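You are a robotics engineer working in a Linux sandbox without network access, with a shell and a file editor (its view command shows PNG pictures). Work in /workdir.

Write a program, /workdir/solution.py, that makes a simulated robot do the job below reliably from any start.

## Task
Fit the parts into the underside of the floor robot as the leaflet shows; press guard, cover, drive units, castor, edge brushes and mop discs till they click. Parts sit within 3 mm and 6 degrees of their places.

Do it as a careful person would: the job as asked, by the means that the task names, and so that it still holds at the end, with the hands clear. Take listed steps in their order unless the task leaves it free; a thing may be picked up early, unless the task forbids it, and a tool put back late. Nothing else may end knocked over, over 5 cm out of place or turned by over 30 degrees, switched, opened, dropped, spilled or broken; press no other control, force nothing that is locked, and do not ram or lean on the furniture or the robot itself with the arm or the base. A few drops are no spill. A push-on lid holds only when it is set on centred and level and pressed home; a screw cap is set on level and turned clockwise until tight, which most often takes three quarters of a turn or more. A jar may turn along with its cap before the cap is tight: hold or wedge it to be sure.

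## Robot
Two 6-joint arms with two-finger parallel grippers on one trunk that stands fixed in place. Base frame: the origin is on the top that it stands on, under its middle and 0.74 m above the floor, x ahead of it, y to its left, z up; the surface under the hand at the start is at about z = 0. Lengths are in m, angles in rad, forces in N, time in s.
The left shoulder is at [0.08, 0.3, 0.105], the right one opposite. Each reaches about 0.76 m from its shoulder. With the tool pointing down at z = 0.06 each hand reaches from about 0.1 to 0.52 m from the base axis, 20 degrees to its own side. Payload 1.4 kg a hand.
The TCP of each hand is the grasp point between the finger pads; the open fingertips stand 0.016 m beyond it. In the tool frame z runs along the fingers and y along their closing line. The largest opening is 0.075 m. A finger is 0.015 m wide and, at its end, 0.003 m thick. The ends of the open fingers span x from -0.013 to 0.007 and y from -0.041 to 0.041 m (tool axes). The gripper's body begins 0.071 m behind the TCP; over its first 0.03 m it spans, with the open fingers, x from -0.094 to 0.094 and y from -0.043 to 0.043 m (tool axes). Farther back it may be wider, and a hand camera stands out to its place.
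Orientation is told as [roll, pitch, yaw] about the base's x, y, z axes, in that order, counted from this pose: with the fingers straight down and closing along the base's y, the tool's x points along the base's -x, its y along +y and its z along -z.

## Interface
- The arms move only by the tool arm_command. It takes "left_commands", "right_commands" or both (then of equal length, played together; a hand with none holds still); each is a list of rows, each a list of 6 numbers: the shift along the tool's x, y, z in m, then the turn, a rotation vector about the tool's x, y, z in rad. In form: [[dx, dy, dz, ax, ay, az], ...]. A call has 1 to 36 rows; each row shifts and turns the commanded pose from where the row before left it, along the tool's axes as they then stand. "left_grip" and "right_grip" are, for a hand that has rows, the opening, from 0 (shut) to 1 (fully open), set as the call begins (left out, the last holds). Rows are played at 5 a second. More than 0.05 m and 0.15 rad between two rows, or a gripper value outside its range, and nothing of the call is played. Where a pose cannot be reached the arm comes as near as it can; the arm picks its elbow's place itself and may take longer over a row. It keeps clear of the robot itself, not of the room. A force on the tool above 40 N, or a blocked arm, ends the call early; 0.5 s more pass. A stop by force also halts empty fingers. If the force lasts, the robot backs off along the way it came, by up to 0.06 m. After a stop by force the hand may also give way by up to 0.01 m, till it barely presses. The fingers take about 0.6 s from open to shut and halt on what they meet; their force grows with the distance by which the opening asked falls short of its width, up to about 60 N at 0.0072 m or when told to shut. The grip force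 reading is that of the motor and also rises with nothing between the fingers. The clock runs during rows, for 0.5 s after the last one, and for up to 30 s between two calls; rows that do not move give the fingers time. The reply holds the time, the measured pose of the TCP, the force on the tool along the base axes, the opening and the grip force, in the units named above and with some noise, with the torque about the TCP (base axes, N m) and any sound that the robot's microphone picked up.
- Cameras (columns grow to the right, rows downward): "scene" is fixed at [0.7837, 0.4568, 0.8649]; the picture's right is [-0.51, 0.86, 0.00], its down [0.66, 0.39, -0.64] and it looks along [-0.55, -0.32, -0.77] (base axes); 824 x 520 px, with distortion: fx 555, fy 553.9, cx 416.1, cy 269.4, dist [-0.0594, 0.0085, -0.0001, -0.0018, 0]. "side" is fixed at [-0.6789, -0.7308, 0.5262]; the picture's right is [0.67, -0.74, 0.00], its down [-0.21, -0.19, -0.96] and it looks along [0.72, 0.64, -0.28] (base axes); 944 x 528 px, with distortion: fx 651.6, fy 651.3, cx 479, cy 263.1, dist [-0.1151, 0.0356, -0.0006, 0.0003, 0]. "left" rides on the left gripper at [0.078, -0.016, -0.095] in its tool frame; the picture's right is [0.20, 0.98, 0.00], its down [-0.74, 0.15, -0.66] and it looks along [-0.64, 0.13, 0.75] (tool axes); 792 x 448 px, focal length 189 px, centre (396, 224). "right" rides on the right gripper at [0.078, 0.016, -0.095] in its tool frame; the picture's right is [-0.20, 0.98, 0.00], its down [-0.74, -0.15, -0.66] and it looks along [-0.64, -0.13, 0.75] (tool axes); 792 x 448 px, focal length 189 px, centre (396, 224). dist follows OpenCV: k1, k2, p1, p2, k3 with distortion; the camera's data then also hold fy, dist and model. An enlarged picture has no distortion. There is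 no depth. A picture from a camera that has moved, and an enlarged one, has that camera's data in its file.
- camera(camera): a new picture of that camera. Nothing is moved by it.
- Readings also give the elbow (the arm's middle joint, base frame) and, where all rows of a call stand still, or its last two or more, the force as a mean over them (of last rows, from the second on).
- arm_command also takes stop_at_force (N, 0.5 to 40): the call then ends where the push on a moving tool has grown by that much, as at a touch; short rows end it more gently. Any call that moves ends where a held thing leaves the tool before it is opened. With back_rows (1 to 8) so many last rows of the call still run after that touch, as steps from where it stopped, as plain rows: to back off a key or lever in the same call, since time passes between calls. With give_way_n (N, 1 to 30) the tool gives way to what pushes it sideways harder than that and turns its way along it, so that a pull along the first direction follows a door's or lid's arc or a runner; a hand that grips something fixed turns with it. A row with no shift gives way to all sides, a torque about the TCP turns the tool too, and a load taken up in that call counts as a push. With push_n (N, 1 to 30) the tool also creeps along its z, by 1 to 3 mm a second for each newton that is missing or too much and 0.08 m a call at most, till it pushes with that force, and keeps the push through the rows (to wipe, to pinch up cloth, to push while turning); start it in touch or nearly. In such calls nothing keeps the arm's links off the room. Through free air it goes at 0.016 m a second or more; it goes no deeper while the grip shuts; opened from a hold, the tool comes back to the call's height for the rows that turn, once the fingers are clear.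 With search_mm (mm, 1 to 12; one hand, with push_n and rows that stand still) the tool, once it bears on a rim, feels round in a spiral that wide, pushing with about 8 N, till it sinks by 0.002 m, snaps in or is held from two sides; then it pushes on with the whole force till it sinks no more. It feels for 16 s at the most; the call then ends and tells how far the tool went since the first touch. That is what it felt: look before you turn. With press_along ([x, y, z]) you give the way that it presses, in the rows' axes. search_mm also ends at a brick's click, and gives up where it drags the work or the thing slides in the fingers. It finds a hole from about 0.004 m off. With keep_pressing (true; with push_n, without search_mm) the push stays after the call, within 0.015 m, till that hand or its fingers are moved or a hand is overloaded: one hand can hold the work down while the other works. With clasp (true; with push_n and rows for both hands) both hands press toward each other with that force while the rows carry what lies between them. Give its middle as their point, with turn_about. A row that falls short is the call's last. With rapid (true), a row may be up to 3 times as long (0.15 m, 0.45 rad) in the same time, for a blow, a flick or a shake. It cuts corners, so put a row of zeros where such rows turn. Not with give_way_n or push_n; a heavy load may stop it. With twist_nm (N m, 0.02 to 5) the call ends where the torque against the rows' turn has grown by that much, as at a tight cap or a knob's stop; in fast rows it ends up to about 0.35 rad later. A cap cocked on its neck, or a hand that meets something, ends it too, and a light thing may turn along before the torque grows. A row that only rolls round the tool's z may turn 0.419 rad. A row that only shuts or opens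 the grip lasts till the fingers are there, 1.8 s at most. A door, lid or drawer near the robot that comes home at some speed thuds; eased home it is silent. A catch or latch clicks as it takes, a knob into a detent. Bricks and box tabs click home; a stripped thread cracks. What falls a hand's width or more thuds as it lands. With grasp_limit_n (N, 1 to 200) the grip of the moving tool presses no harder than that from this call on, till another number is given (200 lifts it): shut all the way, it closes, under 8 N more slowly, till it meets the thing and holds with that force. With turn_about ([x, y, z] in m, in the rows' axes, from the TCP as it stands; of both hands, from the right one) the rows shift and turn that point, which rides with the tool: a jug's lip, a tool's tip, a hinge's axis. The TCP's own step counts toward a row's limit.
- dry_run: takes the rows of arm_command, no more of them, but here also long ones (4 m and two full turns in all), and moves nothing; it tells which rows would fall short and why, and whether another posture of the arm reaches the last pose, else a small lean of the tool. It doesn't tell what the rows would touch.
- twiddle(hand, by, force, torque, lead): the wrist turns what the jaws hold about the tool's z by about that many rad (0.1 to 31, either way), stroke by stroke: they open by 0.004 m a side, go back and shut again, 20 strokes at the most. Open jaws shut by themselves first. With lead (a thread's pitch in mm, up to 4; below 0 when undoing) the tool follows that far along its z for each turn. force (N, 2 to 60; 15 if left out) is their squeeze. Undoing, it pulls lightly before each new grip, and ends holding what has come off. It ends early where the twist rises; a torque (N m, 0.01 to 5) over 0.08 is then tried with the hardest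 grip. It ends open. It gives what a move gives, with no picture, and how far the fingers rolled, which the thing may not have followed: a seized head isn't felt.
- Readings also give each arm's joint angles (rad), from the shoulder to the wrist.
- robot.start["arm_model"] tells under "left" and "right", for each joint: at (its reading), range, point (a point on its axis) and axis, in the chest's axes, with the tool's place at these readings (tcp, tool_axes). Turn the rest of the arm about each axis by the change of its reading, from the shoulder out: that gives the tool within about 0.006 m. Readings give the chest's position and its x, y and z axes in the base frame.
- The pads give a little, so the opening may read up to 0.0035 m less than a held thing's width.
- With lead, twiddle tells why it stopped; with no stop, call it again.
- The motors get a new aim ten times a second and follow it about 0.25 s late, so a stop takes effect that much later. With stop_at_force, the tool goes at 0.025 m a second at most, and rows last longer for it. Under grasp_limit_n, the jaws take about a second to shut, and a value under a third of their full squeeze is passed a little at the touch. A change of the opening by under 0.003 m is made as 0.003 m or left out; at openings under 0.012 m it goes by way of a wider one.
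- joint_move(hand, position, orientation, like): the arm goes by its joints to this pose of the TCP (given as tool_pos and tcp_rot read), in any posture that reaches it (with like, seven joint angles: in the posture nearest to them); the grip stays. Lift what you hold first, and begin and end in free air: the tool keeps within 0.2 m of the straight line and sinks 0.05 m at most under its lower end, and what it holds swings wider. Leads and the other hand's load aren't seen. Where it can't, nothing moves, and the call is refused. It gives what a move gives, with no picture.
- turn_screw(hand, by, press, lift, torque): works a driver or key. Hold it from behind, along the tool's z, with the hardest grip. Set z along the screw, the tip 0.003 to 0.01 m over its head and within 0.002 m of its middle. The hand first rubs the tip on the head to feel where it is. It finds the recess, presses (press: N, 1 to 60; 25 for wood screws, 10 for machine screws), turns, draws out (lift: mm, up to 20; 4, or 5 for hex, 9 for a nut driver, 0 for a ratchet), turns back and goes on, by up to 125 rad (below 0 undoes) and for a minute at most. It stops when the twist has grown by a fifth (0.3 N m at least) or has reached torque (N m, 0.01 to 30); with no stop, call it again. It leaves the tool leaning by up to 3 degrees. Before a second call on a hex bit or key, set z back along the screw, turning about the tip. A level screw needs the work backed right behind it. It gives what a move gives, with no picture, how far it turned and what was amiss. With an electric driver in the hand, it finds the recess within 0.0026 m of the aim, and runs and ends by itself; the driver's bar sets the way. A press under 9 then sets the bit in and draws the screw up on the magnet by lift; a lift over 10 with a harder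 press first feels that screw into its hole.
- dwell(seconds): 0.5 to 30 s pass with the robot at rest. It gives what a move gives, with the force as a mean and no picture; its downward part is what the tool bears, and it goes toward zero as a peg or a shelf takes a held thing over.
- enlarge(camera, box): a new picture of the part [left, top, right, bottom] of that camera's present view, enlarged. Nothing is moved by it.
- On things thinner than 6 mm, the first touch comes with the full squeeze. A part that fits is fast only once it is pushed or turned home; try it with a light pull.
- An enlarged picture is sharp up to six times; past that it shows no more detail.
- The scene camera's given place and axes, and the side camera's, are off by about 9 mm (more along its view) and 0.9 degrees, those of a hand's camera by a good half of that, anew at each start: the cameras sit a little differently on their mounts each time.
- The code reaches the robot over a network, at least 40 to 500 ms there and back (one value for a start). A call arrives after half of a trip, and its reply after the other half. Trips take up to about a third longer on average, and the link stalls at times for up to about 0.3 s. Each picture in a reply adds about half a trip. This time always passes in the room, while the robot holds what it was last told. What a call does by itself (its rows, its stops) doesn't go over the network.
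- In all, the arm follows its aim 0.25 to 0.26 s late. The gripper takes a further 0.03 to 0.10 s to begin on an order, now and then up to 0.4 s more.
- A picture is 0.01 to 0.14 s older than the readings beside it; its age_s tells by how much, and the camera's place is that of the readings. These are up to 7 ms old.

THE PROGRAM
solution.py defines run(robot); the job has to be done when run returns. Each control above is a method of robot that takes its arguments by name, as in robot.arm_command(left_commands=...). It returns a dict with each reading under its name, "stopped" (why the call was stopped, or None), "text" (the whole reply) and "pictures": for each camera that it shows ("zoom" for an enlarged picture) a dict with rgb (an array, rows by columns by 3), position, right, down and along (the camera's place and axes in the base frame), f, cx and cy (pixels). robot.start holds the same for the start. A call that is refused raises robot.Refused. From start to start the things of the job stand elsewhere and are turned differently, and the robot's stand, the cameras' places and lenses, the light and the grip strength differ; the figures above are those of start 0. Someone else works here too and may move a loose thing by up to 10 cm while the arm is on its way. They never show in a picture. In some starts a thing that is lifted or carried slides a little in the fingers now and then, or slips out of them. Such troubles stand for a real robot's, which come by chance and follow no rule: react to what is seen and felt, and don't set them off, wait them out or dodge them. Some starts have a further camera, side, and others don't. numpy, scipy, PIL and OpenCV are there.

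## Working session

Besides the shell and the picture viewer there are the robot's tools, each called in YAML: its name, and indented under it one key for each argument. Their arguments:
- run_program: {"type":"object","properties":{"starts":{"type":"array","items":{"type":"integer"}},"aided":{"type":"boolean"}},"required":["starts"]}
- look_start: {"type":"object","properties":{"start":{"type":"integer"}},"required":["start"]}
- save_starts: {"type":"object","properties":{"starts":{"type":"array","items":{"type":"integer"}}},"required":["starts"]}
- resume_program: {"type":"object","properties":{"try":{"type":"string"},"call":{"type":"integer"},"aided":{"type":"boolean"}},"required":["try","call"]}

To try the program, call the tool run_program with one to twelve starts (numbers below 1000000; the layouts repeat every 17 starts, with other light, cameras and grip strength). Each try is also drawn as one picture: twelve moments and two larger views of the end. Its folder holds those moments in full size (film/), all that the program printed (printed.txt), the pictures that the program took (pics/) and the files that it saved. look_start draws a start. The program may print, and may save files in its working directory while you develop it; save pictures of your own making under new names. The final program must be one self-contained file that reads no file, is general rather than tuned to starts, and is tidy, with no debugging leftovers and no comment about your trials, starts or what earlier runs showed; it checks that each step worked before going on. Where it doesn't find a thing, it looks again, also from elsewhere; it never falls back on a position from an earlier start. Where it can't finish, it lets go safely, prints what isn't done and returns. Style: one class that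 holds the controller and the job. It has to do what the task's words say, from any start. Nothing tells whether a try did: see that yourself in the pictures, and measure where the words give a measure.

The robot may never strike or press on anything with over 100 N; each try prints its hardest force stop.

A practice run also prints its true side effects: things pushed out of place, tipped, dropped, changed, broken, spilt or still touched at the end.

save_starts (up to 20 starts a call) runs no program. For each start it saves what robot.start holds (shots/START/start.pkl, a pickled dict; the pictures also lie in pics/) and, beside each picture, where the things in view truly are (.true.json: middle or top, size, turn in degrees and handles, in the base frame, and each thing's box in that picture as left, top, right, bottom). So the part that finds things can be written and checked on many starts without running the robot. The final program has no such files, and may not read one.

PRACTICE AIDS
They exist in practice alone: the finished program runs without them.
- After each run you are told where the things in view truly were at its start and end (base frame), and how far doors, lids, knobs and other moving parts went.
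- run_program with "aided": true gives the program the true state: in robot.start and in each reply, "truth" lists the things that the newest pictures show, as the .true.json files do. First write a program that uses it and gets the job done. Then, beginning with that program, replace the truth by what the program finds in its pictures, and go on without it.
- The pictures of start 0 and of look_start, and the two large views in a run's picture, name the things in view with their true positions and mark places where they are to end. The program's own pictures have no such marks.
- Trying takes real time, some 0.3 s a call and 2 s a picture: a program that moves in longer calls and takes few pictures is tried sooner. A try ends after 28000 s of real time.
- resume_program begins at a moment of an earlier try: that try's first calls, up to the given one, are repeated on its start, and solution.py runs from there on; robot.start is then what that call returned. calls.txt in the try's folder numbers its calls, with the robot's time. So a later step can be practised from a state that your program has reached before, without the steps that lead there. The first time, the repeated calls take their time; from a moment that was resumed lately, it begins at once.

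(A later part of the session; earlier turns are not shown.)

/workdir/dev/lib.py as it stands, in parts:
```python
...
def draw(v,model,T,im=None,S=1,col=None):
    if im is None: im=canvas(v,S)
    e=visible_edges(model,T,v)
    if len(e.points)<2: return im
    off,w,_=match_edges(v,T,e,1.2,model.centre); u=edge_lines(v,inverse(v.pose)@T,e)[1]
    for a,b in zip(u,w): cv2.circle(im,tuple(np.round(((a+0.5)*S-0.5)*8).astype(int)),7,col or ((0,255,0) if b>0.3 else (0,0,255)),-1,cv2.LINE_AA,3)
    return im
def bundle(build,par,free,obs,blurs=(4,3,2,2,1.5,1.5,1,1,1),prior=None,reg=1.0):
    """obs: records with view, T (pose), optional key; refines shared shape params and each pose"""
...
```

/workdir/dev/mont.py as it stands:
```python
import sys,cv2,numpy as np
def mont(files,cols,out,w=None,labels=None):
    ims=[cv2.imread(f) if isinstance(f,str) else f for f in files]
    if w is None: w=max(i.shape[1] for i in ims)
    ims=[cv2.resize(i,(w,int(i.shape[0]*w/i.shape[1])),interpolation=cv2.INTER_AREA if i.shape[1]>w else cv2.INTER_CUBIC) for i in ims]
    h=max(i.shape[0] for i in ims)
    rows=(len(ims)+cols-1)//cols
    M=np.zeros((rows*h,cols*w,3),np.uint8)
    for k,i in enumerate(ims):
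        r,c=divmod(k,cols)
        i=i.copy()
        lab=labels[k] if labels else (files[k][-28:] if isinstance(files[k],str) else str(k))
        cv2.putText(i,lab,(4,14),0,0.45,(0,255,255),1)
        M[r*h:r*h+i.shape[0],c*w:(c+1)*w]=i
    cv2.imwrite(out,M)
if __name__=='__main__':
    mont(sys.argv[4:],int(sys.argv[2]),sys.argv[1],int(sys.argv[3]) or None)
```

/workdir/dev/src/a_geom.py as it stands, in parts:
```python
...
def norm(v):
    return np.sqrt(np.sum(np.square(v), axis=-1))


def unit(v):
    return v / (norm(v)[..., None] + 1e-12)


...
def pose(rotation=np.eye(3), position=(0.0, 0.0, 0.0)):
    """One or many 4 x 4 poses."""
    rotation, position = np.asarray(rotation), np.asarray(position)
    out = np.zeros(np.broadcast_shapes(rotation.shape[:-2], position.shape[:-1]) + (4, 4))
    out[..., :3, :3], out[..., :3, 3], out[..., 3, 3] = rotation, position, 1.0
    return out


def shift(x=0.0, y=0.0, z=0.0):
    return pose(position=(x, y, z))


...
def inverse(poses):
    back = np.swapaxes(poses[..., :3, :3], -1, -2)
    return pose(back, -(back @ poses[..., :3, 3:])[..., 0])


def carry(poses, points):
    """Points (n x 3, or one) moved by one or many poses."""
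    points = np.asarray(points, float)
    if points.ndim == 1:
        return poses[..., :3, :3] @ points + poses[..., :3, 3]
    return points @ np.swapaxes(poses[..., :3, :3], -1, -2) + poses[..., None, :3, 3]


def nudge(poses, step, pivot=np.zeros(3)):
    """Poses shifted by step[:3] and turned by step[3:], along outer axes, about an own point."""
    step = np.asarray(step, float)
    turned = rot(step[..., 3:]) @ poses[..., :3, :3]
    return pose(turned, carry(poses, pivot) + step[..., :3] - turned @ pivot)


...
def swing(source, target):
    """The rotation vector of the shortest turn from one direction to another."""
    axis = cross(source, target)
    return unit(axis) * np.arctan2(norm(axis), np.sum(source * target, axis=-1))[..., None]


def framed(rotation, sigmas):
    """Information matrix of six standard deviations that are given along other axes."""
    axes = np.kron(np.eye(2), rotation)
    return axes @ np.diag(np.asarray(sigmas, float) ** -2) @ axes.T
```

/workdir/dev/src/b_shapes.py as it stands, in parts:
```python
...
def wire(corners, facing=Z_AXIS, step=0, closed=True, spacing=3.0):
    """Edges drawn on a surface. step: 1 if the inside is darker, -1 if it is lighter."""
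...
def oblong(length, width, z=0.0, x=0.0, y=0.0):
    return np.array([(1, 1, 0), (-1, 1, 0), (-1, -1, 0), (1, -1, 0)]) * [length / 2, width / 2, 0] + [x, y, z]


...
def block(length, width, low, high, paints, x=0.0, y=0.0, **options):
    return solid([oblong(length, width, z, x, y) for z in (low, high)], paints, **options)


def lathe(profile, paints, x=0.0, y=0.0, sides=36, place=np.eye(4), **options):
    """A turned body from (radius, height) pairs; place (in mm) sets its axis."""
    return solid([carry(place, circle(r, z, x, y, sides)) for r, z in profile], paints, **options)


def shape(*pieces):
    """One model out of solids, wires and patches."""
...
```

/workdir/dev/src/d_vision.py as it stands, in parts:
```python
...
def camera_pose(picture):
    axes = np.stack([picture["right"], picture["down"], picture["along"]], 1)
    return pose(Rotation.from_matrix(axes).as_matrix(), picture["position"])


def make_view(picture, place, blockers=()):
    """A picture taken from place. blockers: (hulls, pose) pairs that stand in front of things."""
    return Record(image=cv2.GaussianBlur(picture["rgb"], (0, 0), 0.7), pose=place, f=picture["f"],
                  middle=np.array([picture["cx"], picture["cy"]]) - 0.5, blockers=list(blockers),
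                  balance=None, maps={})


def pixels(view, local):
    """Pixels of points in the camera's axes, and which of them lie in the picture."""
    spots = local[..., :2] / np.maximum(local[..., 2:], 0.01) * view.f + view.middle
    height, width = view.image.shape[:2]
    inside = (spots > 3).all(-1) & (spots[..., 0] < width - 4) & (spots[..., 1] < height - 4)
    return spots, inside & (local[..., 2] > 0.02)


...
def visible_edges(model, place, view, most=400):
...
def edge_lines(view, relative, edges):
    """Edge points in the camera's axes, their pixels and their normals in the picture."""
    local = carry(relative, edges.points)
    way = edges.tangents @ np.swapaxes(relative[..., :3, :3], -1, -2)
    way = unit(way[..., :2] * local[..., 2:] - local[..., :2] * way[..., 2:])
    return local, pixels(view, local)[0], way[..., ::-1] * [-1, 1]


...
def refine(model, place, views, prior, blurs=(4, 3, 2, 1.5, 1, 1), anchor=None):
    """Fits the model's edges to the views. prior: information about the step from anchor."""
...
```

```bash
cd /workdir; cat dev/src/d_vision.py dev/lib.py
```

```text
# ---------------------------------------------------------------- pictures

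def camera_pose(picture):
    axes = np.stack([picture["right"], picture["down"], picture["along"]], 1)
    return pose(Rotation.from_matrix(axes).as_matrix(), picture["position"])


def make_view(picture, place, blockers=()):
    """A picture taken from place. blockers: (hulls, pose) pairs that stand in front of things."""
    return Record(image=cv2.GaussianBlur(picture["rgb"], (0, 0), 0.7), pose=place, f=picture["f"],
                  middle=np.array([picture["cx"], picture["cy"]]) - 0.5, blockers=list(blockers),
                  balance=None, maps={})


def pixels(view, local):
    """Pixels of points in the camera's axes, and which of them lie in the picture."""
    spots = local[..., :2] / np.maximum(local[..., 2:], 0.01) * view.f + view.middle
    height, width = view.image.shape[:2]
    inside = (spots > 3).all(-1) & (spots[..., 0] < width - 4) & (spots[..., 1] < height - 4)
    return spots, inside & (local[..., 2] > 0.02)


def blocked(view, points):
    out = np.zeros(len(points), bool)
    for hulls, place in view.blockers:
        out |= hidden(points, view.pose[:3, 3], hulls, place)
    return out


def visible_edges(model, place, view, most=400):
    edges = outline(model, carry(inverse(place), view.pose[:3, 3]))
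    world = carry(place, edges.points)
    keep = np.flatnonzero(pixels(view, carry(inverse(view.pose), world))[1])
    keep = keep[~blocked(view, world[keep])]
    keep = keep[np.linspace(0, len(keep) - 1, min(most, len(keep))).astype(int)]
    return Record(**{key: value[keep] for key, value in vars(edges).items()})


def edge_lines(view, relative, edges):
    """Edge points in the camera's axes, their pixels and their normals in the picture."""
    local = carry(relative, edges.points)
    way = edges.tangents @ np.swapaxes(relative[..., :3, :3], -1, -2)
    way = unit(way[..., :2] * local[..., 2:] - local[..., :2] * way[..., 2:])
    return local, pixels(view, local)[0], way[..., ::-1] * [-1, 1]


def edge_candidates(view, spots, normals, edges, reach):
    """Offsets and strengths of the brightness steps along each edge point's normal."""
    steps = np.arange(-reach - 3, reach + 4)
    line = spots[:, None] + steps[:, None] * normals[:, None]
    aside = (normals[:, ::-1] * [1.5, -1.5])[:, None]
    profile = sum(cv2.remap(view.image, (line + k * aside).astype(np.float32), None, cv2.INTER_LINEAR,
                            borderMode=cv2.BORDER_REPLICATE).astype(np.float32) for k in (-1, 0, 1)) / 3
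    change = profile[:, 3:-1] - profile[:, 1:-3]
    size = norm(change)
    before, here, after = size[:, :-2], size[:, 1:-1], size[:, 2:]
    strength = here / (norm(profile[:, 3:-3]) + 25)
    peak = (here >= before) & (here > after) & (strength > 0.04)
    peak &= change[:, 1:-1].sum(2) * edges.step[:, None] >= 0
    offsets = steps[3:-3] + 0.5 * (before - after) / np.minimum(before - 2 * here + after, -1e-6)
    strength = np.where(peak, np.minimum(strength / 0.2, 1.0), 0.0)
    if view.balance is not None:
        for side, colours in enumerate((profile[:, :-6], profile[:, 6:])):
            strength *= 0.2 + 0.8 * likeness(tint(view, colours), edges.paints[:, side, None])
    return np.where(peak, offsets, 0.0), strength


def match_edges(view, place, edges, blur, pivot):
    """For each edge point: how far its edge is off (pixels), how sure, and the Jacobian."""
    relative = inverse(view.pose) @ place
    local, spots, normals = edge_lines(view, relative, edges)
    offsets, strength = edge_candidates(view, spots, normals, edges, int(2.5 * blur + 2))
    chance = strength * np.exp(-0.5 * (offsets / blur) ** 2)
    rows, best = np.arange(len(spots)), chance.argmax(1)
    slope = np.c_[normals, -np.sum(normals * local[:, :2], 1) / local[:, 2]] * view.f / local[:, 2:]
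    slope = slope @ view.pose[:3, :3].T
    lever = (edges.points - pivot) @ place[:3, :3].T
    return offsets[rows, best], chance[rows, best] / (chance.sum(1) + 0.1), np.c_[slope, cross(lever, slope)]


def refine(model, place, views, prior, blurs=(4, 3, 2, 1.5, 1, 1), anchor=None):
    """Fits the model's edges to the views. prior: information about the step from anchor."""
    anchor = place if anchor is None else anchor
    found = Record(pose=place, support=0.0, count=0, information=prior)
    for stage, blur in enumerate(blurs):
        if stage % 3 == 0:
            seen = [(view, edges) for view in views
                    for edges in [visible_edges(model, found.pose, view)] if len(edges.points) > 5]
        if not seen:
            break
        weights = np.concatenate([edges.weight for _, edges in seen])
        for _ in range(2):
            offset, sure, jacobian = map(np.concatenate, zip(*(
                match_edges(view, found.pose, edges, blur, model.centre) for view, edges in seen)))
            scaled = jacobian.T * (sure * weights / (2.0 * blur ** 2))
            information = scaled @ jacobian + prior
            step = np.linalg.solve(information, scaled @ offset + prior @ gap(found.pose, anchor, model.centre))
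            found = Record(pose=nudge(found.pose, step, model.centre), count=len(sure),
                           support=np.average(sure, weights=weights), information=information)
    return found
import glob,os
_d=os.path.dirname(os.path.abspath(__file__))
for _f in sorted(glob.glob(_d+'/src/*.py')): exec(compile(open(_f).read(),_f,'exec'))
import json,pickle,time
from mont import mont
np.set_printoptions(precision=2,suppress=True,linewidth=200)
def loadpic(f):
    p=json.load(open(f[:-3]+'json')); p['rgb']=np.ascontiguousarray(cv2.imread(f)[:,:,::-1]); return p
def canvas(v,S=1): return cv2.resize(np.clip((v.image[:,:,::-1]/255.)**0.75*330,0,255).astype(np.uint8),None,fx=S,fy=S,interpolation=cv2.INTER_CUBIC)
def draw(v,model,T,im=None,S=1,col=None):
    if im is None: im=canvas(v,S)
    e=visible_edges(model,T,v)
    if len(e.points)<2: return im
    off,w,_=match_edges(v,T,e,1.2,model.centre); u=edge_lines(v,inverse(v.pose)@T,e)[1]
    for a,b in zip(u,w): cv2.circle(im,tuple(np.round(((a+0.5)*S-0.5)*8).astype(int)),7,col or ((0,255,0) if b>0.3 else (0,0,255)),-1,cv2.LINE_AA,3)
    return im
def bundle(build,par,free,obs,blurs=(4,3,2,2,1.5,1.5,1,1,1),prior=None,reg=1.0):
    """obs: records with view, T (pose), optional key; refines shared shape params and each pose"""
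    par=dict(par)
    for blur in blurs:
        cache={}
        H=np.eye(len(free))*reg; g=np.zeros(len(free))
        for o in obs:
            key=getattr(o,'key',None)
            if key not in cache:
                mk=(lambda p:build(Record(**p))) if key is None else (lambda p:build(Record(**p),key))
                cache[key]=mk(par),[mk({**par,k:par[k]+1e-4}) for k in free]
            m,ms=cache[key]
            P=prior if prior is not None else framed(np.eye(3),[.01]*3+[.1]*3)
            f=refine(m,o.T,[o.view],P,(blur,)); o.T=f.pose; o.q=f.support
            e=visible_edges(m,o.T,o.view,2000)
            if len(e.points)<10: continue
            r,w,Jm=match_edges(o.view,o.T,e,blur,m.centre); w=w*e.weight; o.rms=np.sqrt((w*r*r).sum()/w.sum())
            K=np.stack([((((x.points-m.points)[e.index]+(x.bevel-m.bevel)[e.index,None]*e.outward*e.rim[:,None])/1e-4@o.T[:3,:3].T)*Jm[:,:3]).sum(1) if len(x.points)==len(m.points) else 0*r for x in ms],1)
            A=Jm.T@(w[:,None]*Jm)+P; B=Jm.T@(w[:,None]*K); S=np.linalg.solve(A,B)
            H+=K.T@(w[:,None]*K)-B.T@S; g+=K.T@(w*r)-S.T@(Jm.T@(w*r))
        for k,x in zip(free,np.linalg.solve(H,g)): par[k]+=x
    print({k:round(float(par[k]),2) for k in free},'q',np.array([o.q for o in obs]),'rms',round(np.mean([getattr(o,'rms',0) for o in obs]),2))
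    return par
```

```bash
cd /workdir; cat dev/kin.py dev/ba_finger.py dev/ba_robot.py dev/kinerr.py dev/mont.py; cat shots/0/pics/000_scene.true.json | head -c 1500
```

```text
import numpy as np
from scipy.spatial.transform import Rotation as Rot
DOWN=np.diag([-1.,1,-1])
def rot(v):
    v=np.asarray(v,float); a=np.linalg.norm(v)
    if a<1e-12: return np.eye(3)
    k=v/a; K=np.array([[0,-k[2],k[1]],[k[2],0,-k[0]],[-k[1],k[0],0]])
    return np.eye(3)+np.sin(a)*K+(1-np.cos(a))*K@K
def log(R): return Rot.from_matrix(R).as_rotvec()
def pose(R=None,p=(0,0,0)):
    T=np.eye(4)
    if R is not None: T[:3,:3]=R
    T[:3,3]=p; return T
def inv(T):
    return pose(T[:3,:3].T,-T[:3,:3].T@T[:3,3])
def rpy2R(r): return Rot.from_euler('xyz',r).as_matrix()@DOWN
def R2rpy(R): return Rot.from_matrix(R@DOWN).as_euler('xyz')
def ortho(R):
    u,_,v=np.linalg.svd(R); return u@v
J=[0,1,3,4,5,6]
class Arm:
    def __init__(s,start,h):
        m=start['arm_model'][h]; c=np.array([0,0,round(start['chest position'][2],3)])
        s.q0=np.array(m['at'])[J]; s.lim=np.array(m['range'])[J]
        s.pt=np.array(m['point'])[J]+c; s.ax=np.array(m['axis'])[J]; s.ax/=np.linalg.norm(s.ax,axis=1)[:,None]
        s.T0=pose(ortho(np.array(m['tool_axes']).T),np.array(m['tcp'])+c)
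    def chain(s,q):
        T=np.eye(4); out=[]
        for i in range(6):
            R=rot(s.ax[i]*(q[i]-s.q0[i])); T=T@pose(R,s.pt[i]-R@s.pt[i]); out.append(T)
        return out
    def fk(s,q): return s.chain(q)[-1]@s.T0
    def jac(s,q):
        ch=s.chain(q); T=ch[-1]@s.T0; Jm=np.zeros((6,6))
        for i in range(6):
            a=ch[i][:3,:3]@s.ax[i]; p=ch[i][:3,:3]@s.pt[i]+ch[i][:3,3]
            Jm[:3,i]=np.cross(a,T[:3,3]-p); Jm[3:,i]=a
        return T,Jm
    def ik(s,T,q=None):
        q=(s.q0 if q is None else q).copy()
        for _ in range(60):
            F,Jm=s.jac(q); e=np.r_[T[:3,3]-F[:3,3],0.2*log(T[:3,:3]@F[:3,:3].T)]; Jm[3:]*=0.2
            if np.linalg.norm(e)<1e-6: return q
            d=np.linalg.solve(Jm.T@Jm+1e-5*np.eye(6),Jm.T@e); d*=min(1,0.3/np.abs(d).max())
            q=np.clip(q+d,s.lim[:,0],s.lim[:,1])
        return None
def reading(r,h): return pose(rpy2R(r[h+'_tcp_rot']),r[h+'_tool_pos'])
def rows(A,B,step=0.03,turn=0.12,n=None):
    p=B[:3,3]-A[:3,3]; w=log(A[:3,:3].T@B[:3,:3])
    n=n or max(1,int(np.ceil(max(np.linalg.norm(p)/step,np.linalg.norm(w)/turn))))
    return [list(map(float,np.r_[(A[:3,:3]@rot(w*i/n)).T@p/n,w/n])) for i in range(n)]
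from lib import *
import kin
st=pickle.load(open('../shots/0/start.pkl','rb'))
TC={h:inverse(kin.reading(st,h))@camera_pose(st['pictures'][h]) for h in ('left','right')}
par=dict(t0=1.8,t1=7.3,zk=-11.01,t2=25,bx0=-5,bz0=14,bx1=-18,bx2=-39,tx=4,x1=5,y0=0,y1=0,y2=0)
def build(p,o):
    L=[]
    for s in (1,-1):
        F=lambda pts:np.array([(x,s*(y+o/2),z) for x,y,z in pts])
        eye=np.array([0.8,0,-1.])
        L.append(wire(F([(5,p.t0,15),(p.x1,p.t1,p.zk),(5,p.t2,-50)]),eye,closed=False,step=s,spacing=1.5))
        L.append(wire(F([(p.tx,0.5,16),(p.bx0,p.y0,p.bz0),(p.bx1,p.y1,-10),(p.bx2,p.y2,-38)]),eye,closed=False,step=-s,spacing=1.5))
    return shape(*L)
for sgn in (1,):
  obs=[]
  for s in (0,17,34,51):
    F=sorted(glob.glob(f'../runs/007_start{s}/pics/*zoom.png'))
    for h,b in (('left',0),('right',8)):
        for i,o in ((0,75),(2,45),(4,23)):
            v=make_view(loadpic(F[b+i]),TC[h]); m=build(Record(**par),o); m.step*=0
            best=max((refine(m,shift(0,y*MM,z*MM),[v],framed(np.eye(3),[.006]*3+[.01]*3),(12,8,6,4,3,2,2)) for y in (-4,0,4) for z in (-5,0,5)),key=lambda f:f.support)
            obs.append(Record(view=v,T=best.pose,key=o))
  b2=lambda p,o:(lambda m:(setattr(m,'step',m.step*0),m)[1])(build(p,o))
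  par=bundle(b2,par,list(par),obs,prior=framed(np.eye(3),[.01]*3+[.02]*3))
  for o in obs[:12]: print(gap(np.eye(4),o.T)*1e3)
  mont([draw(o.view,b2(Record(**par),o.key),o.T) for o in (obs[0],obs[5])],2,'../tmp/m1.png')
import pickle,sys
from vis0 import *
from mont import mont
np.set_printoptions(precision=2,suppress=True,linewidth=200)
par=dict(a1=65,a2=22,a3=-25,a4=-75,rd=130,dr=3.3,cy=119,cr=15.2,by=69,bx=36.5,bh=19.3,ry=-2.5,rx=75.5,rh=17,dx=110,dy=-5,dw=15,dh=36,uy=-82.5,ux=33.7,uh=27,px=32.5,py=114.5,pw=7,ph=6.3,mx=70,my=-84,mr=7,mz=12,ex=85,ey=84,er=3,ez=12)
def model(p):
    p=NS(**p); L=[]
    for a in (p.a1,p.a2,p.a3,p.a4):
        for s in (1,-1): L.append((circ(s*p.rd*np.cos(np.radians(a)),p.rd*np.sin(np.radians(a)),p.dr,0.1,10),-1))
    L.append((circ(0,p.cy,p.cr,0,30),1)); L.append((rect(0,p.by,p.bx,p.bh,0,(24,12)),1)); L.append((rect(0,p.ry,p.rx,p.rh,0,(40,12)),1)); L.append((rect(0,p.uy,p.ux,p.uh,0,(22,18)),1))
    for s in (1,-1):
        L.append((rect(s*p.dx,p.dy,p.dw,p.dh,0,(10,24)),1)); L.append((rect(s*p.px,p.py,p.pw,p.ph,0.1,(4,4)),-1))
        L.append((circ(s*p.mx,p.my,p.mr,p.mz,12),-1)); L.append((circ(s*p.ex,p.ey,p.er,p.ez,8),0))
    return np.vstack([l[0][0] for l in L])*1e-3,np.vstack([l[0][1] for l in L]),np.concatenate([np.full(len(l[0][0]),l[1]) for l in L])
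def fingermask(v,h):
    poly=np.array([(348,190),(315,225),(243,290),(265,360),(300,448),(500,448),(545,345),(520,290),(452,210),(436,215),(434,315),(330,330),(352,215)],float)
    if h=='right': poly=np.array([(341,205),(290,260),(220,370),(270,448),(545,448),(610,315),(520,235),(455,185),(452,240),(476,355),(356,335),(350,230)],float)
    u=(poly-[396,224])/189.1*v.f+v.c
    cv2.fillPoly(v.mask,[u.astype(np.int32)],0); v.mask=cv2.erode(v.mask,np.ones((9,9)))
if __name__=='__main__':
    V=[]
    P,t,pol=model(par)
    for run,c,yaw in (('005_start0',(0.343,0.17),-90),('005_start2',(0.342,-0.017),95)):
        D=pickle.load(open(f'../runs/{run}/data.pkl','rb'))
        W=pose(rot([0,0,np.radians(yaw)]),[*c,0.073])
        for d in D['data']:
            v=view(d['zoom']); fingermask(v,d['h']); M0=inv(v.T)@W; best=None
            for ax in (-0.05,0,0.05):
              for ay in (-0.05,0,0.05):
                r=icp(v,pose(rot([ax,ay,0]))@M0,P,t,pol,(8,6,4,3,2,1))
                if best is None or r[1]>best[1]: best=r
            v.M,v.q,_=icp(v,best[0],P,t,pol,(2,1,1)); v.run=run; v.h=d['h']; v.r=d['r']; v.W=W; v.cmd=d['cmd']; V.append(v)
        del D
    print(np.array([v.q for v in V]))
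    G=[v for v in V if v.q>0.35]
    keys=[k for k in par if k!='rd']
    for it in range(8):
        P,t,pol=model(par); dP=[(model({**par,k:par[k]+0.01})[0]-P)/0.01 for k in keys]
        H=np.eye(len(keys))*1e-2; g=np.zeros(len(keys)); res=[]
        for v in G:
            v.M,v.q,rms=icp(v,v.M,P,t,pol,(1.5,1)); res.append(rms)
            idx,X,u,n,r,w=measure(v,v.M,P,t,pol,2 if it<4 else 1); Jm=jac(v,X,n)
            K=np.stack([((d[idx]@v.M[:3,:3].T)*Jm[:,:3]).sum(1) for d in dP],1)
            A=Jm.T@(w[:,None]*Jm); B=Jm.T@(w[:,None]*K); S=np.linalg.solve(A,B)
            H+=K.T@(w[:,None]*K)-B.T@S; g+=K.T@(w*r)-S.T@(Jm.T@(w*r))
        for k,x in zip(keys,np.linalg.solve(H,g)): par[k]+=x
    print(np.mean(res),len(G),{k:round(float(x),2) for k,x in par.items()})
    pickle.dump([dict(M=v.M,q=v.q,run=v.run,h=v.h,r=v.r,W=v.W,T=v.T,cmd=v.cmd) for v in V],open('../tmp/ba.pkl','wb'))
    mont([draw(v,v.M,P,t,pol) for v in G[2:4]],1,'../tmp/m1.png')
import pickle
from vis0 import *
from scipy.optimize import least_squares
np.set_printoptions(precision=1,suppress=True,linewidth=200)
B=pickle.load(open('../tmp/ba.pkl','rb'))
for run,h in (('005_start0','left'),('005_start2','left'),('005_start2','right')):
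    st=pickle.load(open(f"../shots/{run.split('start')[1]}/start.pkl",'rb')); A=Arm(st,h)
    D=[b for b in B if b['run']==run and b['h']==h and b['q']>0.65]
    Tc=inv(reading(D[0]['r'],h))@D[0]['T']
    Q=np.array([np.array(b['r'][h+'_joint angles'])[J] for b in D])
    Q=np.array([A.ik(reading(b['r'],h),q) for b,q in zip(D,Q)])
    def err(X,Y): return np.r_[(X[:3,3]-Y[:3,3])*1e3,log(X[:3,:3]@Y[:3,:3].T)*1e3]
    def grav(q):
        ch=A.chain(q); out=np.zeros(6)
        coms=[(1,(A.pt[1]+A.pt[2])/2,1.2),(2,(A.pt[2]+A.pt[3])/2,0.9),(3,A.pt[4],0.45),(4,A.pt[5],0.4),(5,A.pt[5]-[0,0,0.05],0.6)]
        for i in range(6):
            a=ch[i][:3,:3]@A.ax[i]; p=app(ch[i],A.pt[i])
            out[i]=sum(np.cross(app(ch[k],c)-p,[0,0,-9.8*m])@a for k,c,m in coms if k>=i)
        return out
    G=np.array([grav(q) for q in Q]); print(run,h)
    for mode in range(4):
        def res(x,full=False):
            W=D[0]['W']@pose(rot([0,0,x[3]]),x[:3]); C=Tc@pose(rot(x[7:10]),x[4:7]); R=[]
            for b,q,g in zip(D,Q,G):
                qq=q+x[10:16]+(mode>0)*x[16:22]*g+(mode>1)*x[28:34]*(q-Q.mean(0))
                M=b['M'].copy(); M[:3,3]*=1+x[34]
                ch=A.chain(qq); T=ch[-1]@A.T0
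                if mode>2: T[:3,3]+=sum(ch[k][:3,:3]@x[35+3*k:38+3*k] for k in range(5))*0.1; T=pose(rot(np.r_[x[22:24],0]))@T
                R.append(err(W@inv(M),T@C)*[1,1,1,0.2,0.2,0.2])
            if full: return np.array(R)*[1,1,1,5,5,5]
            return np.r_[np.ravel(R),x/0.05]
        x=least_squares(res,np.zeros(50)).x
        print(mode,'res',res(x,True).std(0),'scale',round(130*(1+x[34]),2),'W',x[:4]*1e3,'cam',x[4:10]*1e3,'\n   off',x[10:16]*1e3,'flex',x[16:22]*1e3,'gain',x[28:34]*1e3, x[35:]*100 if mode>2 else '')
import sys,cv2,numpy as np
def mont(files,cols,out,w=None,labels=None):
    ims=[cv2.imread(f) if isinstance(f,str) else f for f in files]
    if w is None: w=max(i.shape[1] for i in ims)
    ims=[cv2.resize(i,(w,int(i.shape[0]*w/i.shape[1])),interpolation=cv2.INTER_AREA if i.shape[1]>w else cv2.INTER_CUBIC) for i in ims]
    h=max(i.shape[0] for i in ims)
    rows=(len(ims)+cols-1)//cols
    M=np.zeros((rows*h,cols*w,3),np.uint8)
    for k,i in enumerate(ims):
        r,c=divmod(k,cols)
        i=i.copy()
        lab=labels[k] if labels else (files[k][-28:] if isinstance(files[k],str) else str(k))
        cv2.putText(i,lab,(4,14),0,0.45,(0,255,255),1)
        M[r*h:r*h+i.shape[0],c*w:(c+1)*w]=i
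    cv2.imwrite(out,M)
if __name__=='__main__':
    mont(sys.argv[4:],int(sys.argv[2]),sys.argv[1],int(sys.argv[3]) or None)
{"time_s": 0.0, "things": [{"name": "floor robot", "centre": [0.343, 0.17, 0.049], "size": [0.28, 0.28, 0.073], "yaw": -90.0, "tilt": 0, "foot_top_z": [0.012, 0.085], "box": [325, 269, 489, 422]}, {"name": "brush roller", "centre": [0.455, 0.416, 0.028], "size": [0.148, 0.033, 0.031], "yaw": 101.0, "tilt": 0, "foot_top_z": [0.012, 0.043], "box": [458, 441, 560, 497]}, {"name": "battery pack", "centre": [0.292, 0.421, 0.028], "size": [0.071, 0.037, 0.032], "yaw": 178.0, "tilt": 0, "foot_top_z": [0.012, 0.044], "box": [531, 360, 571, 411]}, {"name": "dust box", "centre": [0.33, -0.04, 0.029], "size": [0.066, 0.052, 0.034], "yaw": -90.0, "tilt": 0, "foot_top_z": [0.012, 0.046], "box": [292, 271, 338, 314]}, {"name": "filter cassette", "centre": [0.485, -0.18, 0.022], "size": [0.059, 0.045, 0.019], "yaw": -17.0, "tilt": 0, "foot_top_z": [0.012, 0.031], "box": [184, 304, 226, 340]}, {"name": "roller guard", "centre": [0.375, 0.44, 0.019], "size": [0.164, 0.049, 0.013], "yaw": -90.0, "tilt": 0, "foot_top_z": [0.012, 0.025], "box": [489, 396, 598, 475]}, {"name": "battery cover", "centre": [0.195, 0.39, 0.018], "size": [0.08, 0.046, 0.012], "yaw": 149.0, "tilt": 0, "foot_top_z": [0.012, 0.024], "box": [528, 319, 580, 360]}, {"name": "drive unit", "centre": [0.435, -0.02, 0.039], "size": [0.029, 0.071, 0.053], "yaw": -90.0, "tilt": 0, "foot_top_z": [0.012, 0.065], "box": [269, 315, 309, 360]}, {"name": "edge brush", "centre": [0.287, 0.5, 0.023], "size": [0.065, 0.057, 0.022], "yaw":
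```

View /workdir/start0/pics/000_scene.png

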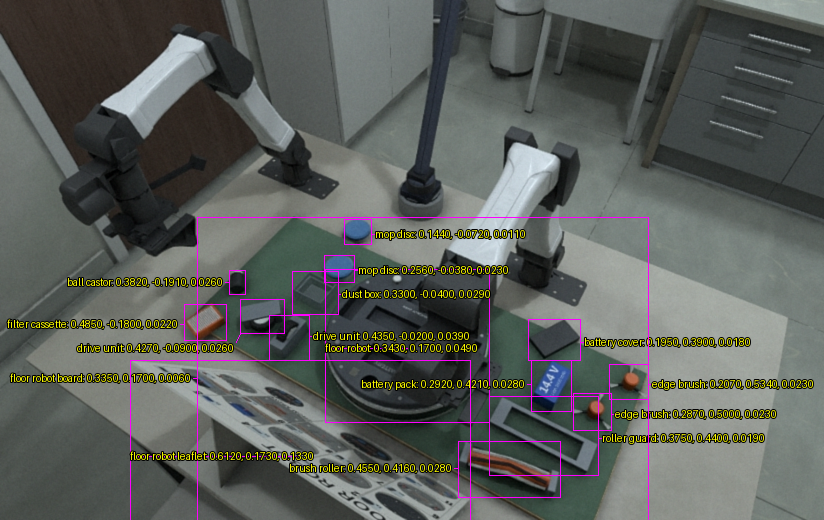

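```bash
cd /workdir/dev; cat > t.py <<'E'
from lib import *
D=pickle.load(open('../runs/006_start0/data.pkl','rb'))
print(D.keys()); d=D['data']; print(d[0].keys(), len(d))
for i in range(0,len(d),6): print(i,d[i]['th']['name'],d[i]['th']['centre'],d[i]['th']['yaw'],d[i]['th']['tilt'],d[i]['h'],[round(x['zoom']['f']) for x in d[i:i+6]])
def c(i):
    im=np.clip((d[i]['zoom']['rgb'][:,:,::-1]/255.)**0.75*330,0,255).astype(np.uint8); return im[:,130:662]
mont([c(i) for i in (0,1,3,12,13,15,18,19,6)],3,'../tmp/m1.png',532)
mont([c(i) for i in (24,25,36,37,42,48,49,60,72)],3,'../tmp/m2.png',532)
E
python3 t.py
```

```text
dict_keys(['start', 'data'])
dict_keys(['h', 'th', 'r', 'cmd', 'pic', 'zoom']) 78
0 brush roller [0.455, 0.416, 0.028] 101.0 0 left [423, 415, 419, 419, 394, 434]
6 battery pack [0.292, 0.421, 0.028] 178.0 0 left [807, 931, 730, 768, 756, 712]
12 roller guard [0.375, 0.44, 0.019] -90.0 0 left [364, 425, 380, 424, 421, 376]
18 battery cover [0.195, 0.39, 0.018] 149.0 0 left [830, 627, 788, 822, 805, 881]
24 edge brush [0.287, 0.5, 0.023] -90.0 0 left [797, 936, 822, 921, 936, 873]
30 edge brush [0.207, 0.534, 0.023] -81.0 0 left [847, 897, 931, 936, 930, 936]
36 dust box [0.33, -0.04, 0.029] -90.0 0 right [930, 851, 911, 936, 727, 861]
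42 filter cassette [0.485, -0.18, 0.022] -17.0 0 right [936, 931, 931, 931, 936, 931]
48 drive unit [0.435, -0.02, 0.039] -90.0 0 right [805, 873, 830, 805, 749, 931]
54 mop disc [0.144, -0.072, 0.011] -118.0 0 right [936, 936, 931, 931, 936, 931]
60 drive unit [0.427, -0.09, 0.026] 44.0 90 right [931, 776, 936, 902, 936, 931]
66 mop disc [0.256, -0.038, 0.023] -6.0 0 right [931, 936, 936, 936, 936, 873]
72 ball castor [0.382, -0.191, 0.026] -141.0 90 right [936, 936, 931, 936, 931, 931]
```

View /workdir/tmp/m1.png

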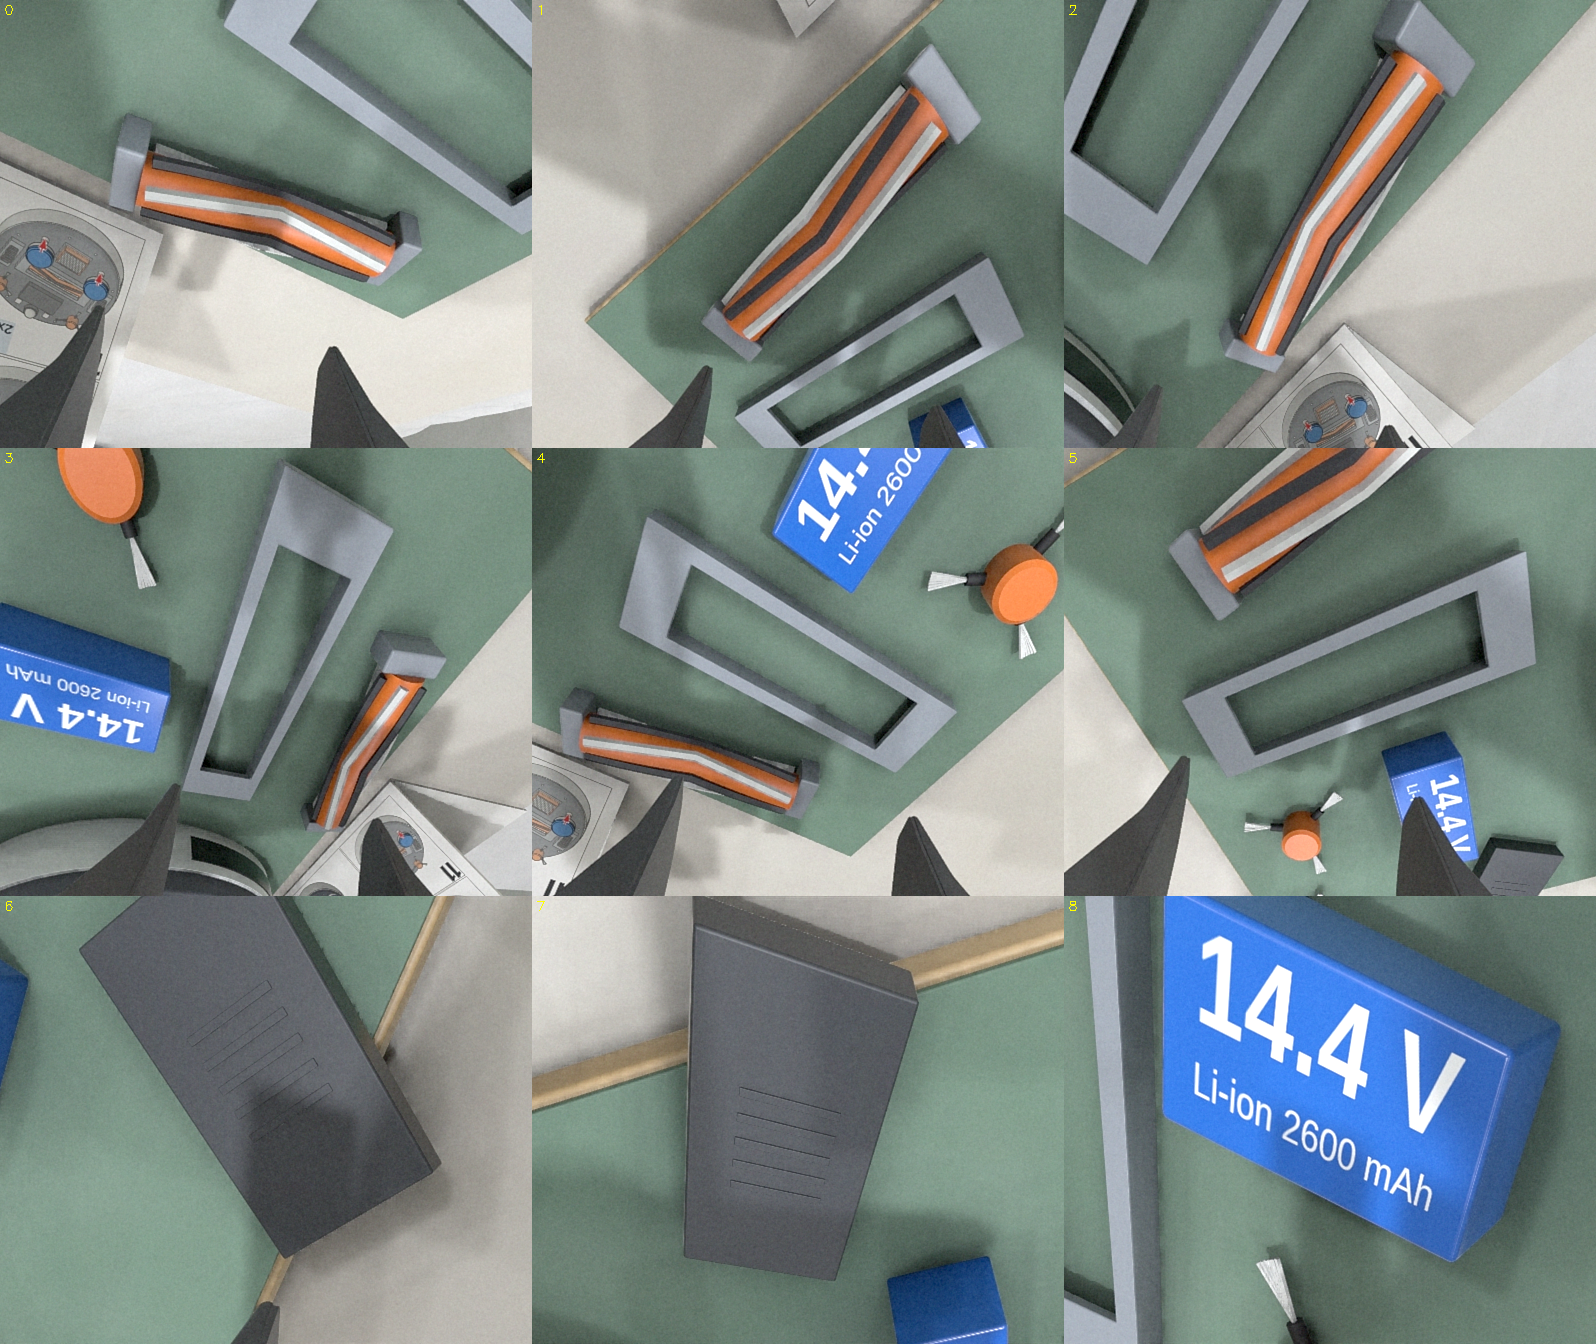

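View /workdir/tmp/m2.png

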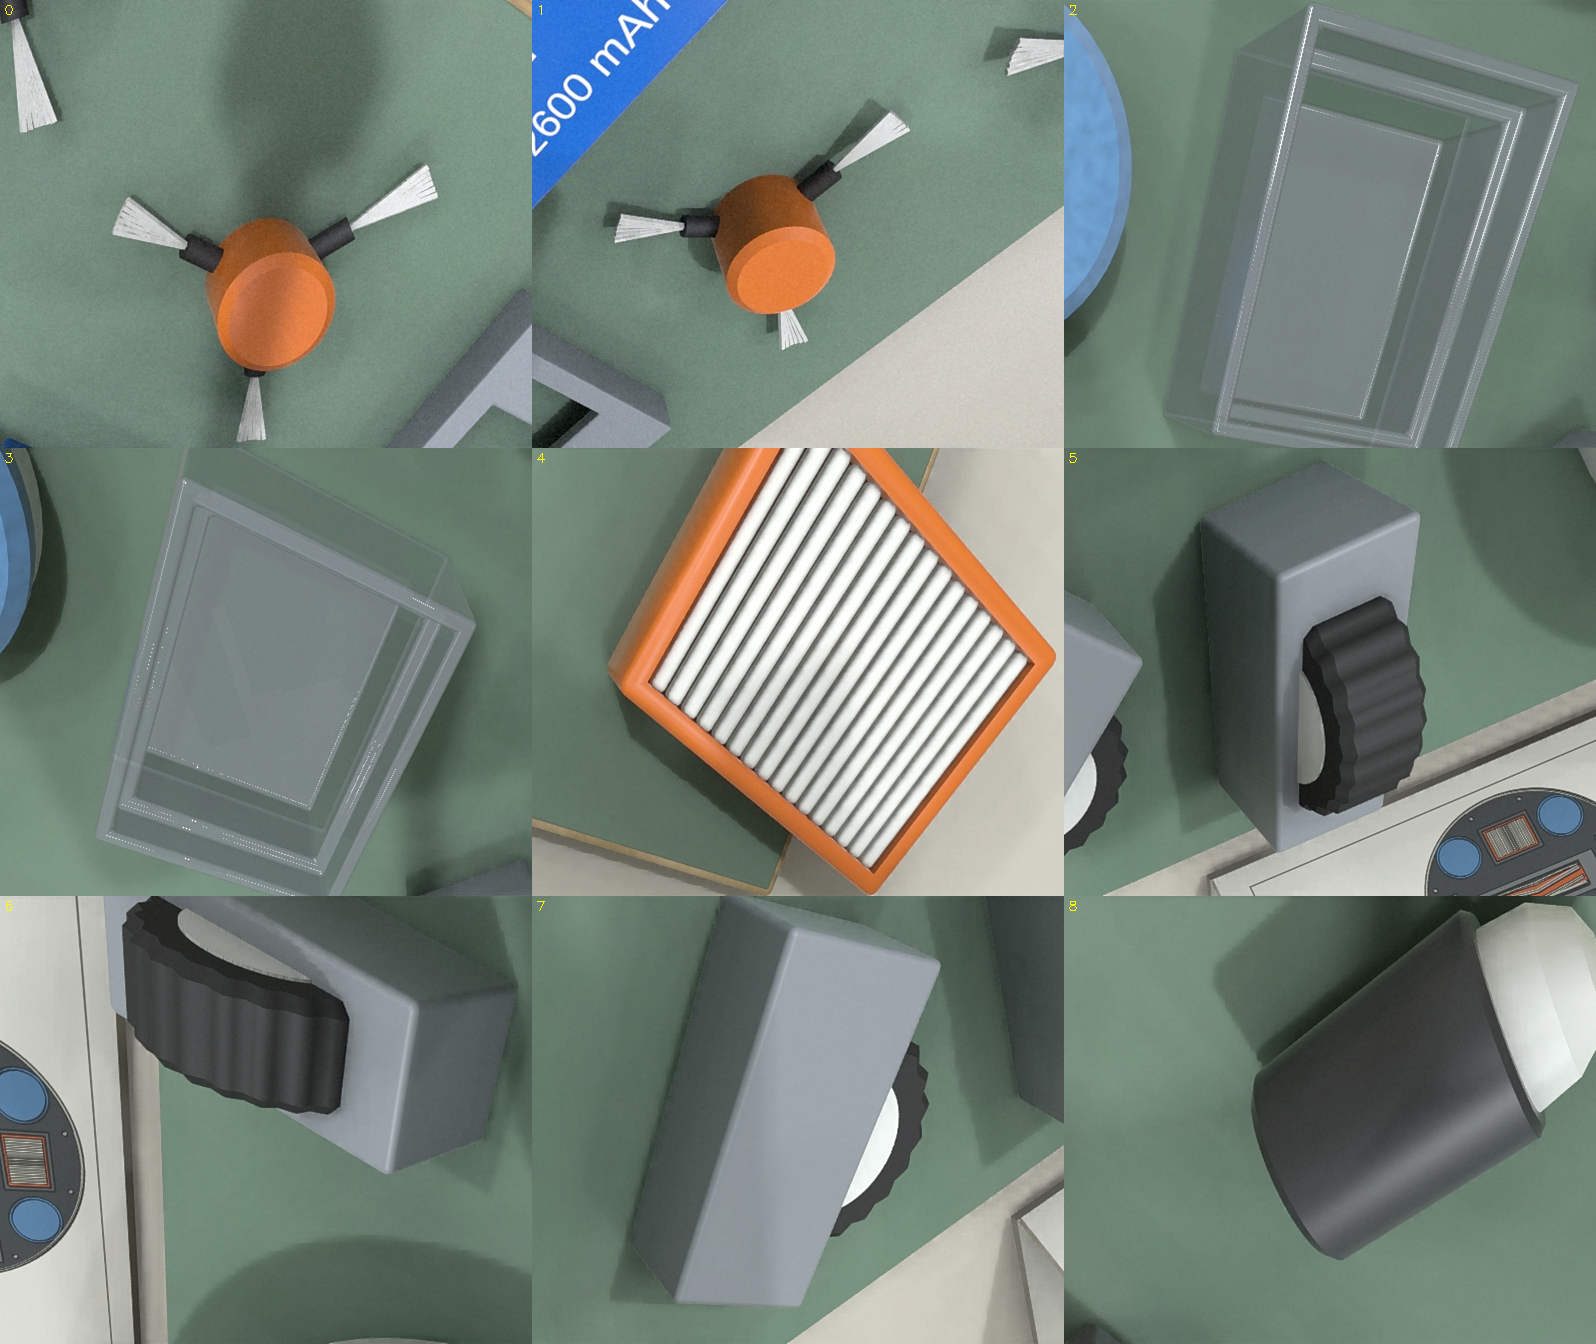

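```bash
cd /workdir/dev; cat > ba_parts.py <<'E'
from lib import *
import sys
D=pickle.load(open('../runs/006_start0/data.pkl','rb'))['data']
AX=pose(rot([0,np.pi/2,0]))
def roller(p): return shape(*[block(p.t,p.w,0,p.h,GREY,x=s*(74-p.t/2),bevel=p.b) for s in (1,-1)],lathe([(14,-63),(14,63)],ORANGE,place=shift(z=15.5)@AX,edges=False))
def battery(p): return shape(block(71,p.w,0,p.h,NAVY,bevel=p.b))
def guard(p): return shape(block(164,p.w,0,p.h,GREY,bevel=p.b),wire(oblong(p.il,p.iw,p.h+.01)))
def cover(p): return shape(block(80,p.w,0,p.h,SLATE,bevel=p.b))
def brush(p): return shape(lathe([(p.r,0),(p.r,22-p.c),(p.r1,22)],ORANGE))
def dust(p): return shape(block(66,p.w,0,p.h,CLEAR,bevel=p.b),wire(oblong(p.il,p.iw,p.h+.01)))
def filt(p): return shape(block(59,p.w,0,p.h,ORANGE,bevel=p.b),wire(oblong(p.il,p.iw,p.h+.01)))
def drive(p): return shape(block(p.w,71,0,p.h,GREY,bevel=p.b),lathe([(24,-9),(24,9)],BLACK,place=shift(z=29)@AX,edges=False))
def mop(p): return shape(lathe([(28.5,0),(28.5,p.z1),(28.5,p.z2),(p.r1,p.h)],[WHITE,WHITE,SKY,SKY,SKY]))
def castor(p): return shape(lathe([(p.r0,0),(14.5,p.z0),(14.5,p.z1),(p.r1,p.z2)],BLACK),lathe([(p.r2,p.z2),(p.r3,39),(p.r4,43),(4,46)],WHITE))
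S=dict(roller=(roller,dict(t=11,w=33,h=22,b=1),range(0,6)),battery=(battery,dict(w=37,h=32,b=1),range(6,12)),guard=(guard,dict(w=49,h=13,b=.4,il=122,iw=32),range(12,18)),
 cover=(cover,dict(w=46,h=12,b=.5),range(18,24)),brush=(brush,dict(r=12.5,c=2,r1=10.7),range(24,36)),dust=(dust,dict(w=52,h=34,b=.3,il=60,iw=46),range(36,42)),
 filt=(filt,dict(w=45,h=19,b=1,il=52,iw=38),range(42,48)),drive=(drive,dict(w=29,h=36,b=1),[*range(48,54),*range(60,66)]),mop=(mop,dict(z1=12,z2=19,r1=26.5,h=21),[*range(54,60),*range(66,72)]),
 castor=(castor,dict(r0=13.5,z0=1,z1=34,r1=13.5,z2=35,r2=12.5,r3=11.5,r4=8.5),range(72,78)))
def coarse(m,T,v,amp=0.09):
    e=visible_edges(m,T,v,150); rel=inverse(v.pose)@T
    loc,u,n=edge_lines(v,rel,e); g=v.image.astype(np.float32); gx,gy=cv2.Sobel(g,-1,1,0),cv2.Sobel(g,-1,0,1)
    c=pixels(v,carry(rel,m.centre))[0]; best=[]
    A=np.arctan2(n[:,1],n[:,0])%np.pi; b=np.round(A/np.pi*8).astype(int)%8
    maps=np.stack([cv2.GaussianBlur(cv2.dilate(np.clip((norm(gx*np.cos(a)+gy*np.sin(a))-1.5*norm(gy*np.cos(a)-gx*np.sin(a)))/(norm(g)+25)-.1,0,.4).astype(np.float32),np.ones((5,5))),(0,0),3) for a in np.arange(8)*np.pi/8])
    r=np.arange(-amp*v.f,amp*v.f,4); G=np.array(list(product(r,r)))
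    for sc in (.94,1,1.06):
      for a in (-.06,0,.06):
        U=(u-c)@rot([0,0,a])[:2,:2].T*sc+c; P=np.round(U[None]+G[:,None]).astype(int); ok=(P>0).all(-1)&(P[...,0]<792)&(P[...,1]<448); P*=ok[...,None]
        s=(maps[b[None],P[...,1],P[...,0]]*ok).mean(1); k=s.argmax(); cc=carry(rel,m.centre)
        w=swing(unit(cc),unit(cc+np.r_[G[k]/v.f*cc[2],0])); R=pose(rot(w))@nudge(rel,np.r_[cc*(1/sc-1),unit(cc)*a],m.centre); best.append((s[k],v.pose@R))
    best.sort(key=lambda x:-x[0])
    return max((refine(m,T,[v],framed(np.eye(3),[.01]*3+[.06]*3),(8,6,4,3,2,1.5,1.5)) for _,T in best[:4]),key=lambda f:f.support)
if __name__=='__main__':
  out={}; ims=[]
  for k in sys.argv[1:]:
    build,par,idx=S[k]; m=build(Record(**par)); obs=[]
    for i in idx:
        d=D[i]; th=d['th']; v=make_view(d['zoom'],camera_pose(d['zoom']))
        Rs=[rot([0,0,np.radians(th['yaw'])])] if th['tilt']<45 else [rot([0,0,np.radians(th['yaw']+a)])@rot([0,np.pi/2,0]) for a in (0,90,180,270)]
        c=m.centre if k!='roller' else np.array([0,0,.0155])
        f=max((coarse(m,pose(R,np.array(th['centre'])-R@c),v) for R in Rs),key=lambda f:f.support)
        obs.append(Record(view=v,T=f.pose,q=f.support,i=i))
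    print(k,np.array([o.q for o in obs])); obs=[o for o in obs if o.q>0.5*max(x.q for x in obs)]
    par=bundle(build,par,list(par),obs)
    pickle.dump([(o.i,o.T,o.q) for o in obs],open(f'../tmp/fit_{k}.pkl','wb'))
    ims+=[draw(o.view,build(Record(**par)),o.T)[:,130:662] for o in (obs[0],obs[-1])]
  mont(ims,4,'../tmp/m1.png',440)
E
time python3 ba_parts.py roller battery guard cover brush dust filt drive mop castor
```

```text
roller [0.8  0.81 0.83 0.81 0.82 0.77]
{'t': 11.73, 'w': 31.01, 'h': 21.93, 'b': 1.14} q [0.88 0.78 0.84 0.72 0.86 0.81] rms 0.51
battery [0.87 0.9  0.89 0.88 0.87 0.86]
{'w': 35.91, 'h': 30.42, 'b': -2.25} q [0.8  0.89 0.87 0.8  0.84 0.82] rms 0.59
guard [0.78 0.76 0.72 0.76 0.8  0.81]
{'w': 45.63, 'h': 14.51, 'b': -3.62, 'il': 124.55, 'iw': 34.35} q [0.84 0.83 0.87 0.86 0.81 0.83] rms 0.6
cover [0.88 0.77 0.85 0.81 0.86 0.84]
{'w': 46.13, 'h': 12.3, 'b': 1.11} q [0.89 0.85 0.86 0.84 0.89 0.89] rms 0.34
brush [0.82 0.8  0.87 0.78 0.79 0.84 0.76 0.53 0.75 0.89 0.78 0.82]
{'r': 11.9, 'c': 2.15, 'r1': 9.92} q [0.85 0.8  0.89 0.78 0.79 0.84 0.77 0.4  0.73 0.88 0.77 0.83] rms 0.44
dust [0.68 0.77 0.64 0.74 0.77 0.82]
{'w': 51.58, 'h': 33.49, 'b': -0.56, 'il': 61.26, 'iw': 47.1} q [0.76 0.76 0.7  0.76 0.82 0.83] rms 0.67
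filt [0.85 0.85 0.83 0.86 0.86 0.85]
{'w': 44.87, 'h': 19.2, 'b': 1.12, 'il': 52.29, 'iw': 38.18} q [0.88 0.85 0.85 0.88 0.87 0.86] rms 0.52
drive [0.79 0.54 0.89 0.83 0.75 0.76 0.85 0.85 0.57 0.84 0.74 0.78]
{'w': 28.82, 'h': 33.93, 'b': 0.31} q [0.78 0.3  0.85 0.73 0.76 0.85 0.81 0.89 0.29 0.57 0.47 0.47] rms 0.56
mop [0.62 0.7  0.34 0.64 0.66 0.69 0.65 0.7  0.63 0.57 0.65 0.51]
{'z1': 10.12, 'z2': 16.13, 'r1': 25.53, 'h': 19.27} q [0.84 0.85 0.79 0.83 0.85 0.84 0.85 0.84 0.53 0.83 0.75] rms 0.52
castor [0.66 0.74 0.62 0.76 0.76 0.78]
{'r0': 14.5, 'z0': 0.05, 'z1': 33.45, 'r1': 12.13, 'z2': 34.55, 'r2': 11.88, 'r3': 11.06, 'r4': 8.74} q [0.67 0.78 0.67 0.79 0.68 0.81] rms 0.75
real	1m3.858s
user	1m0.109s
sys	0m3.817s
```

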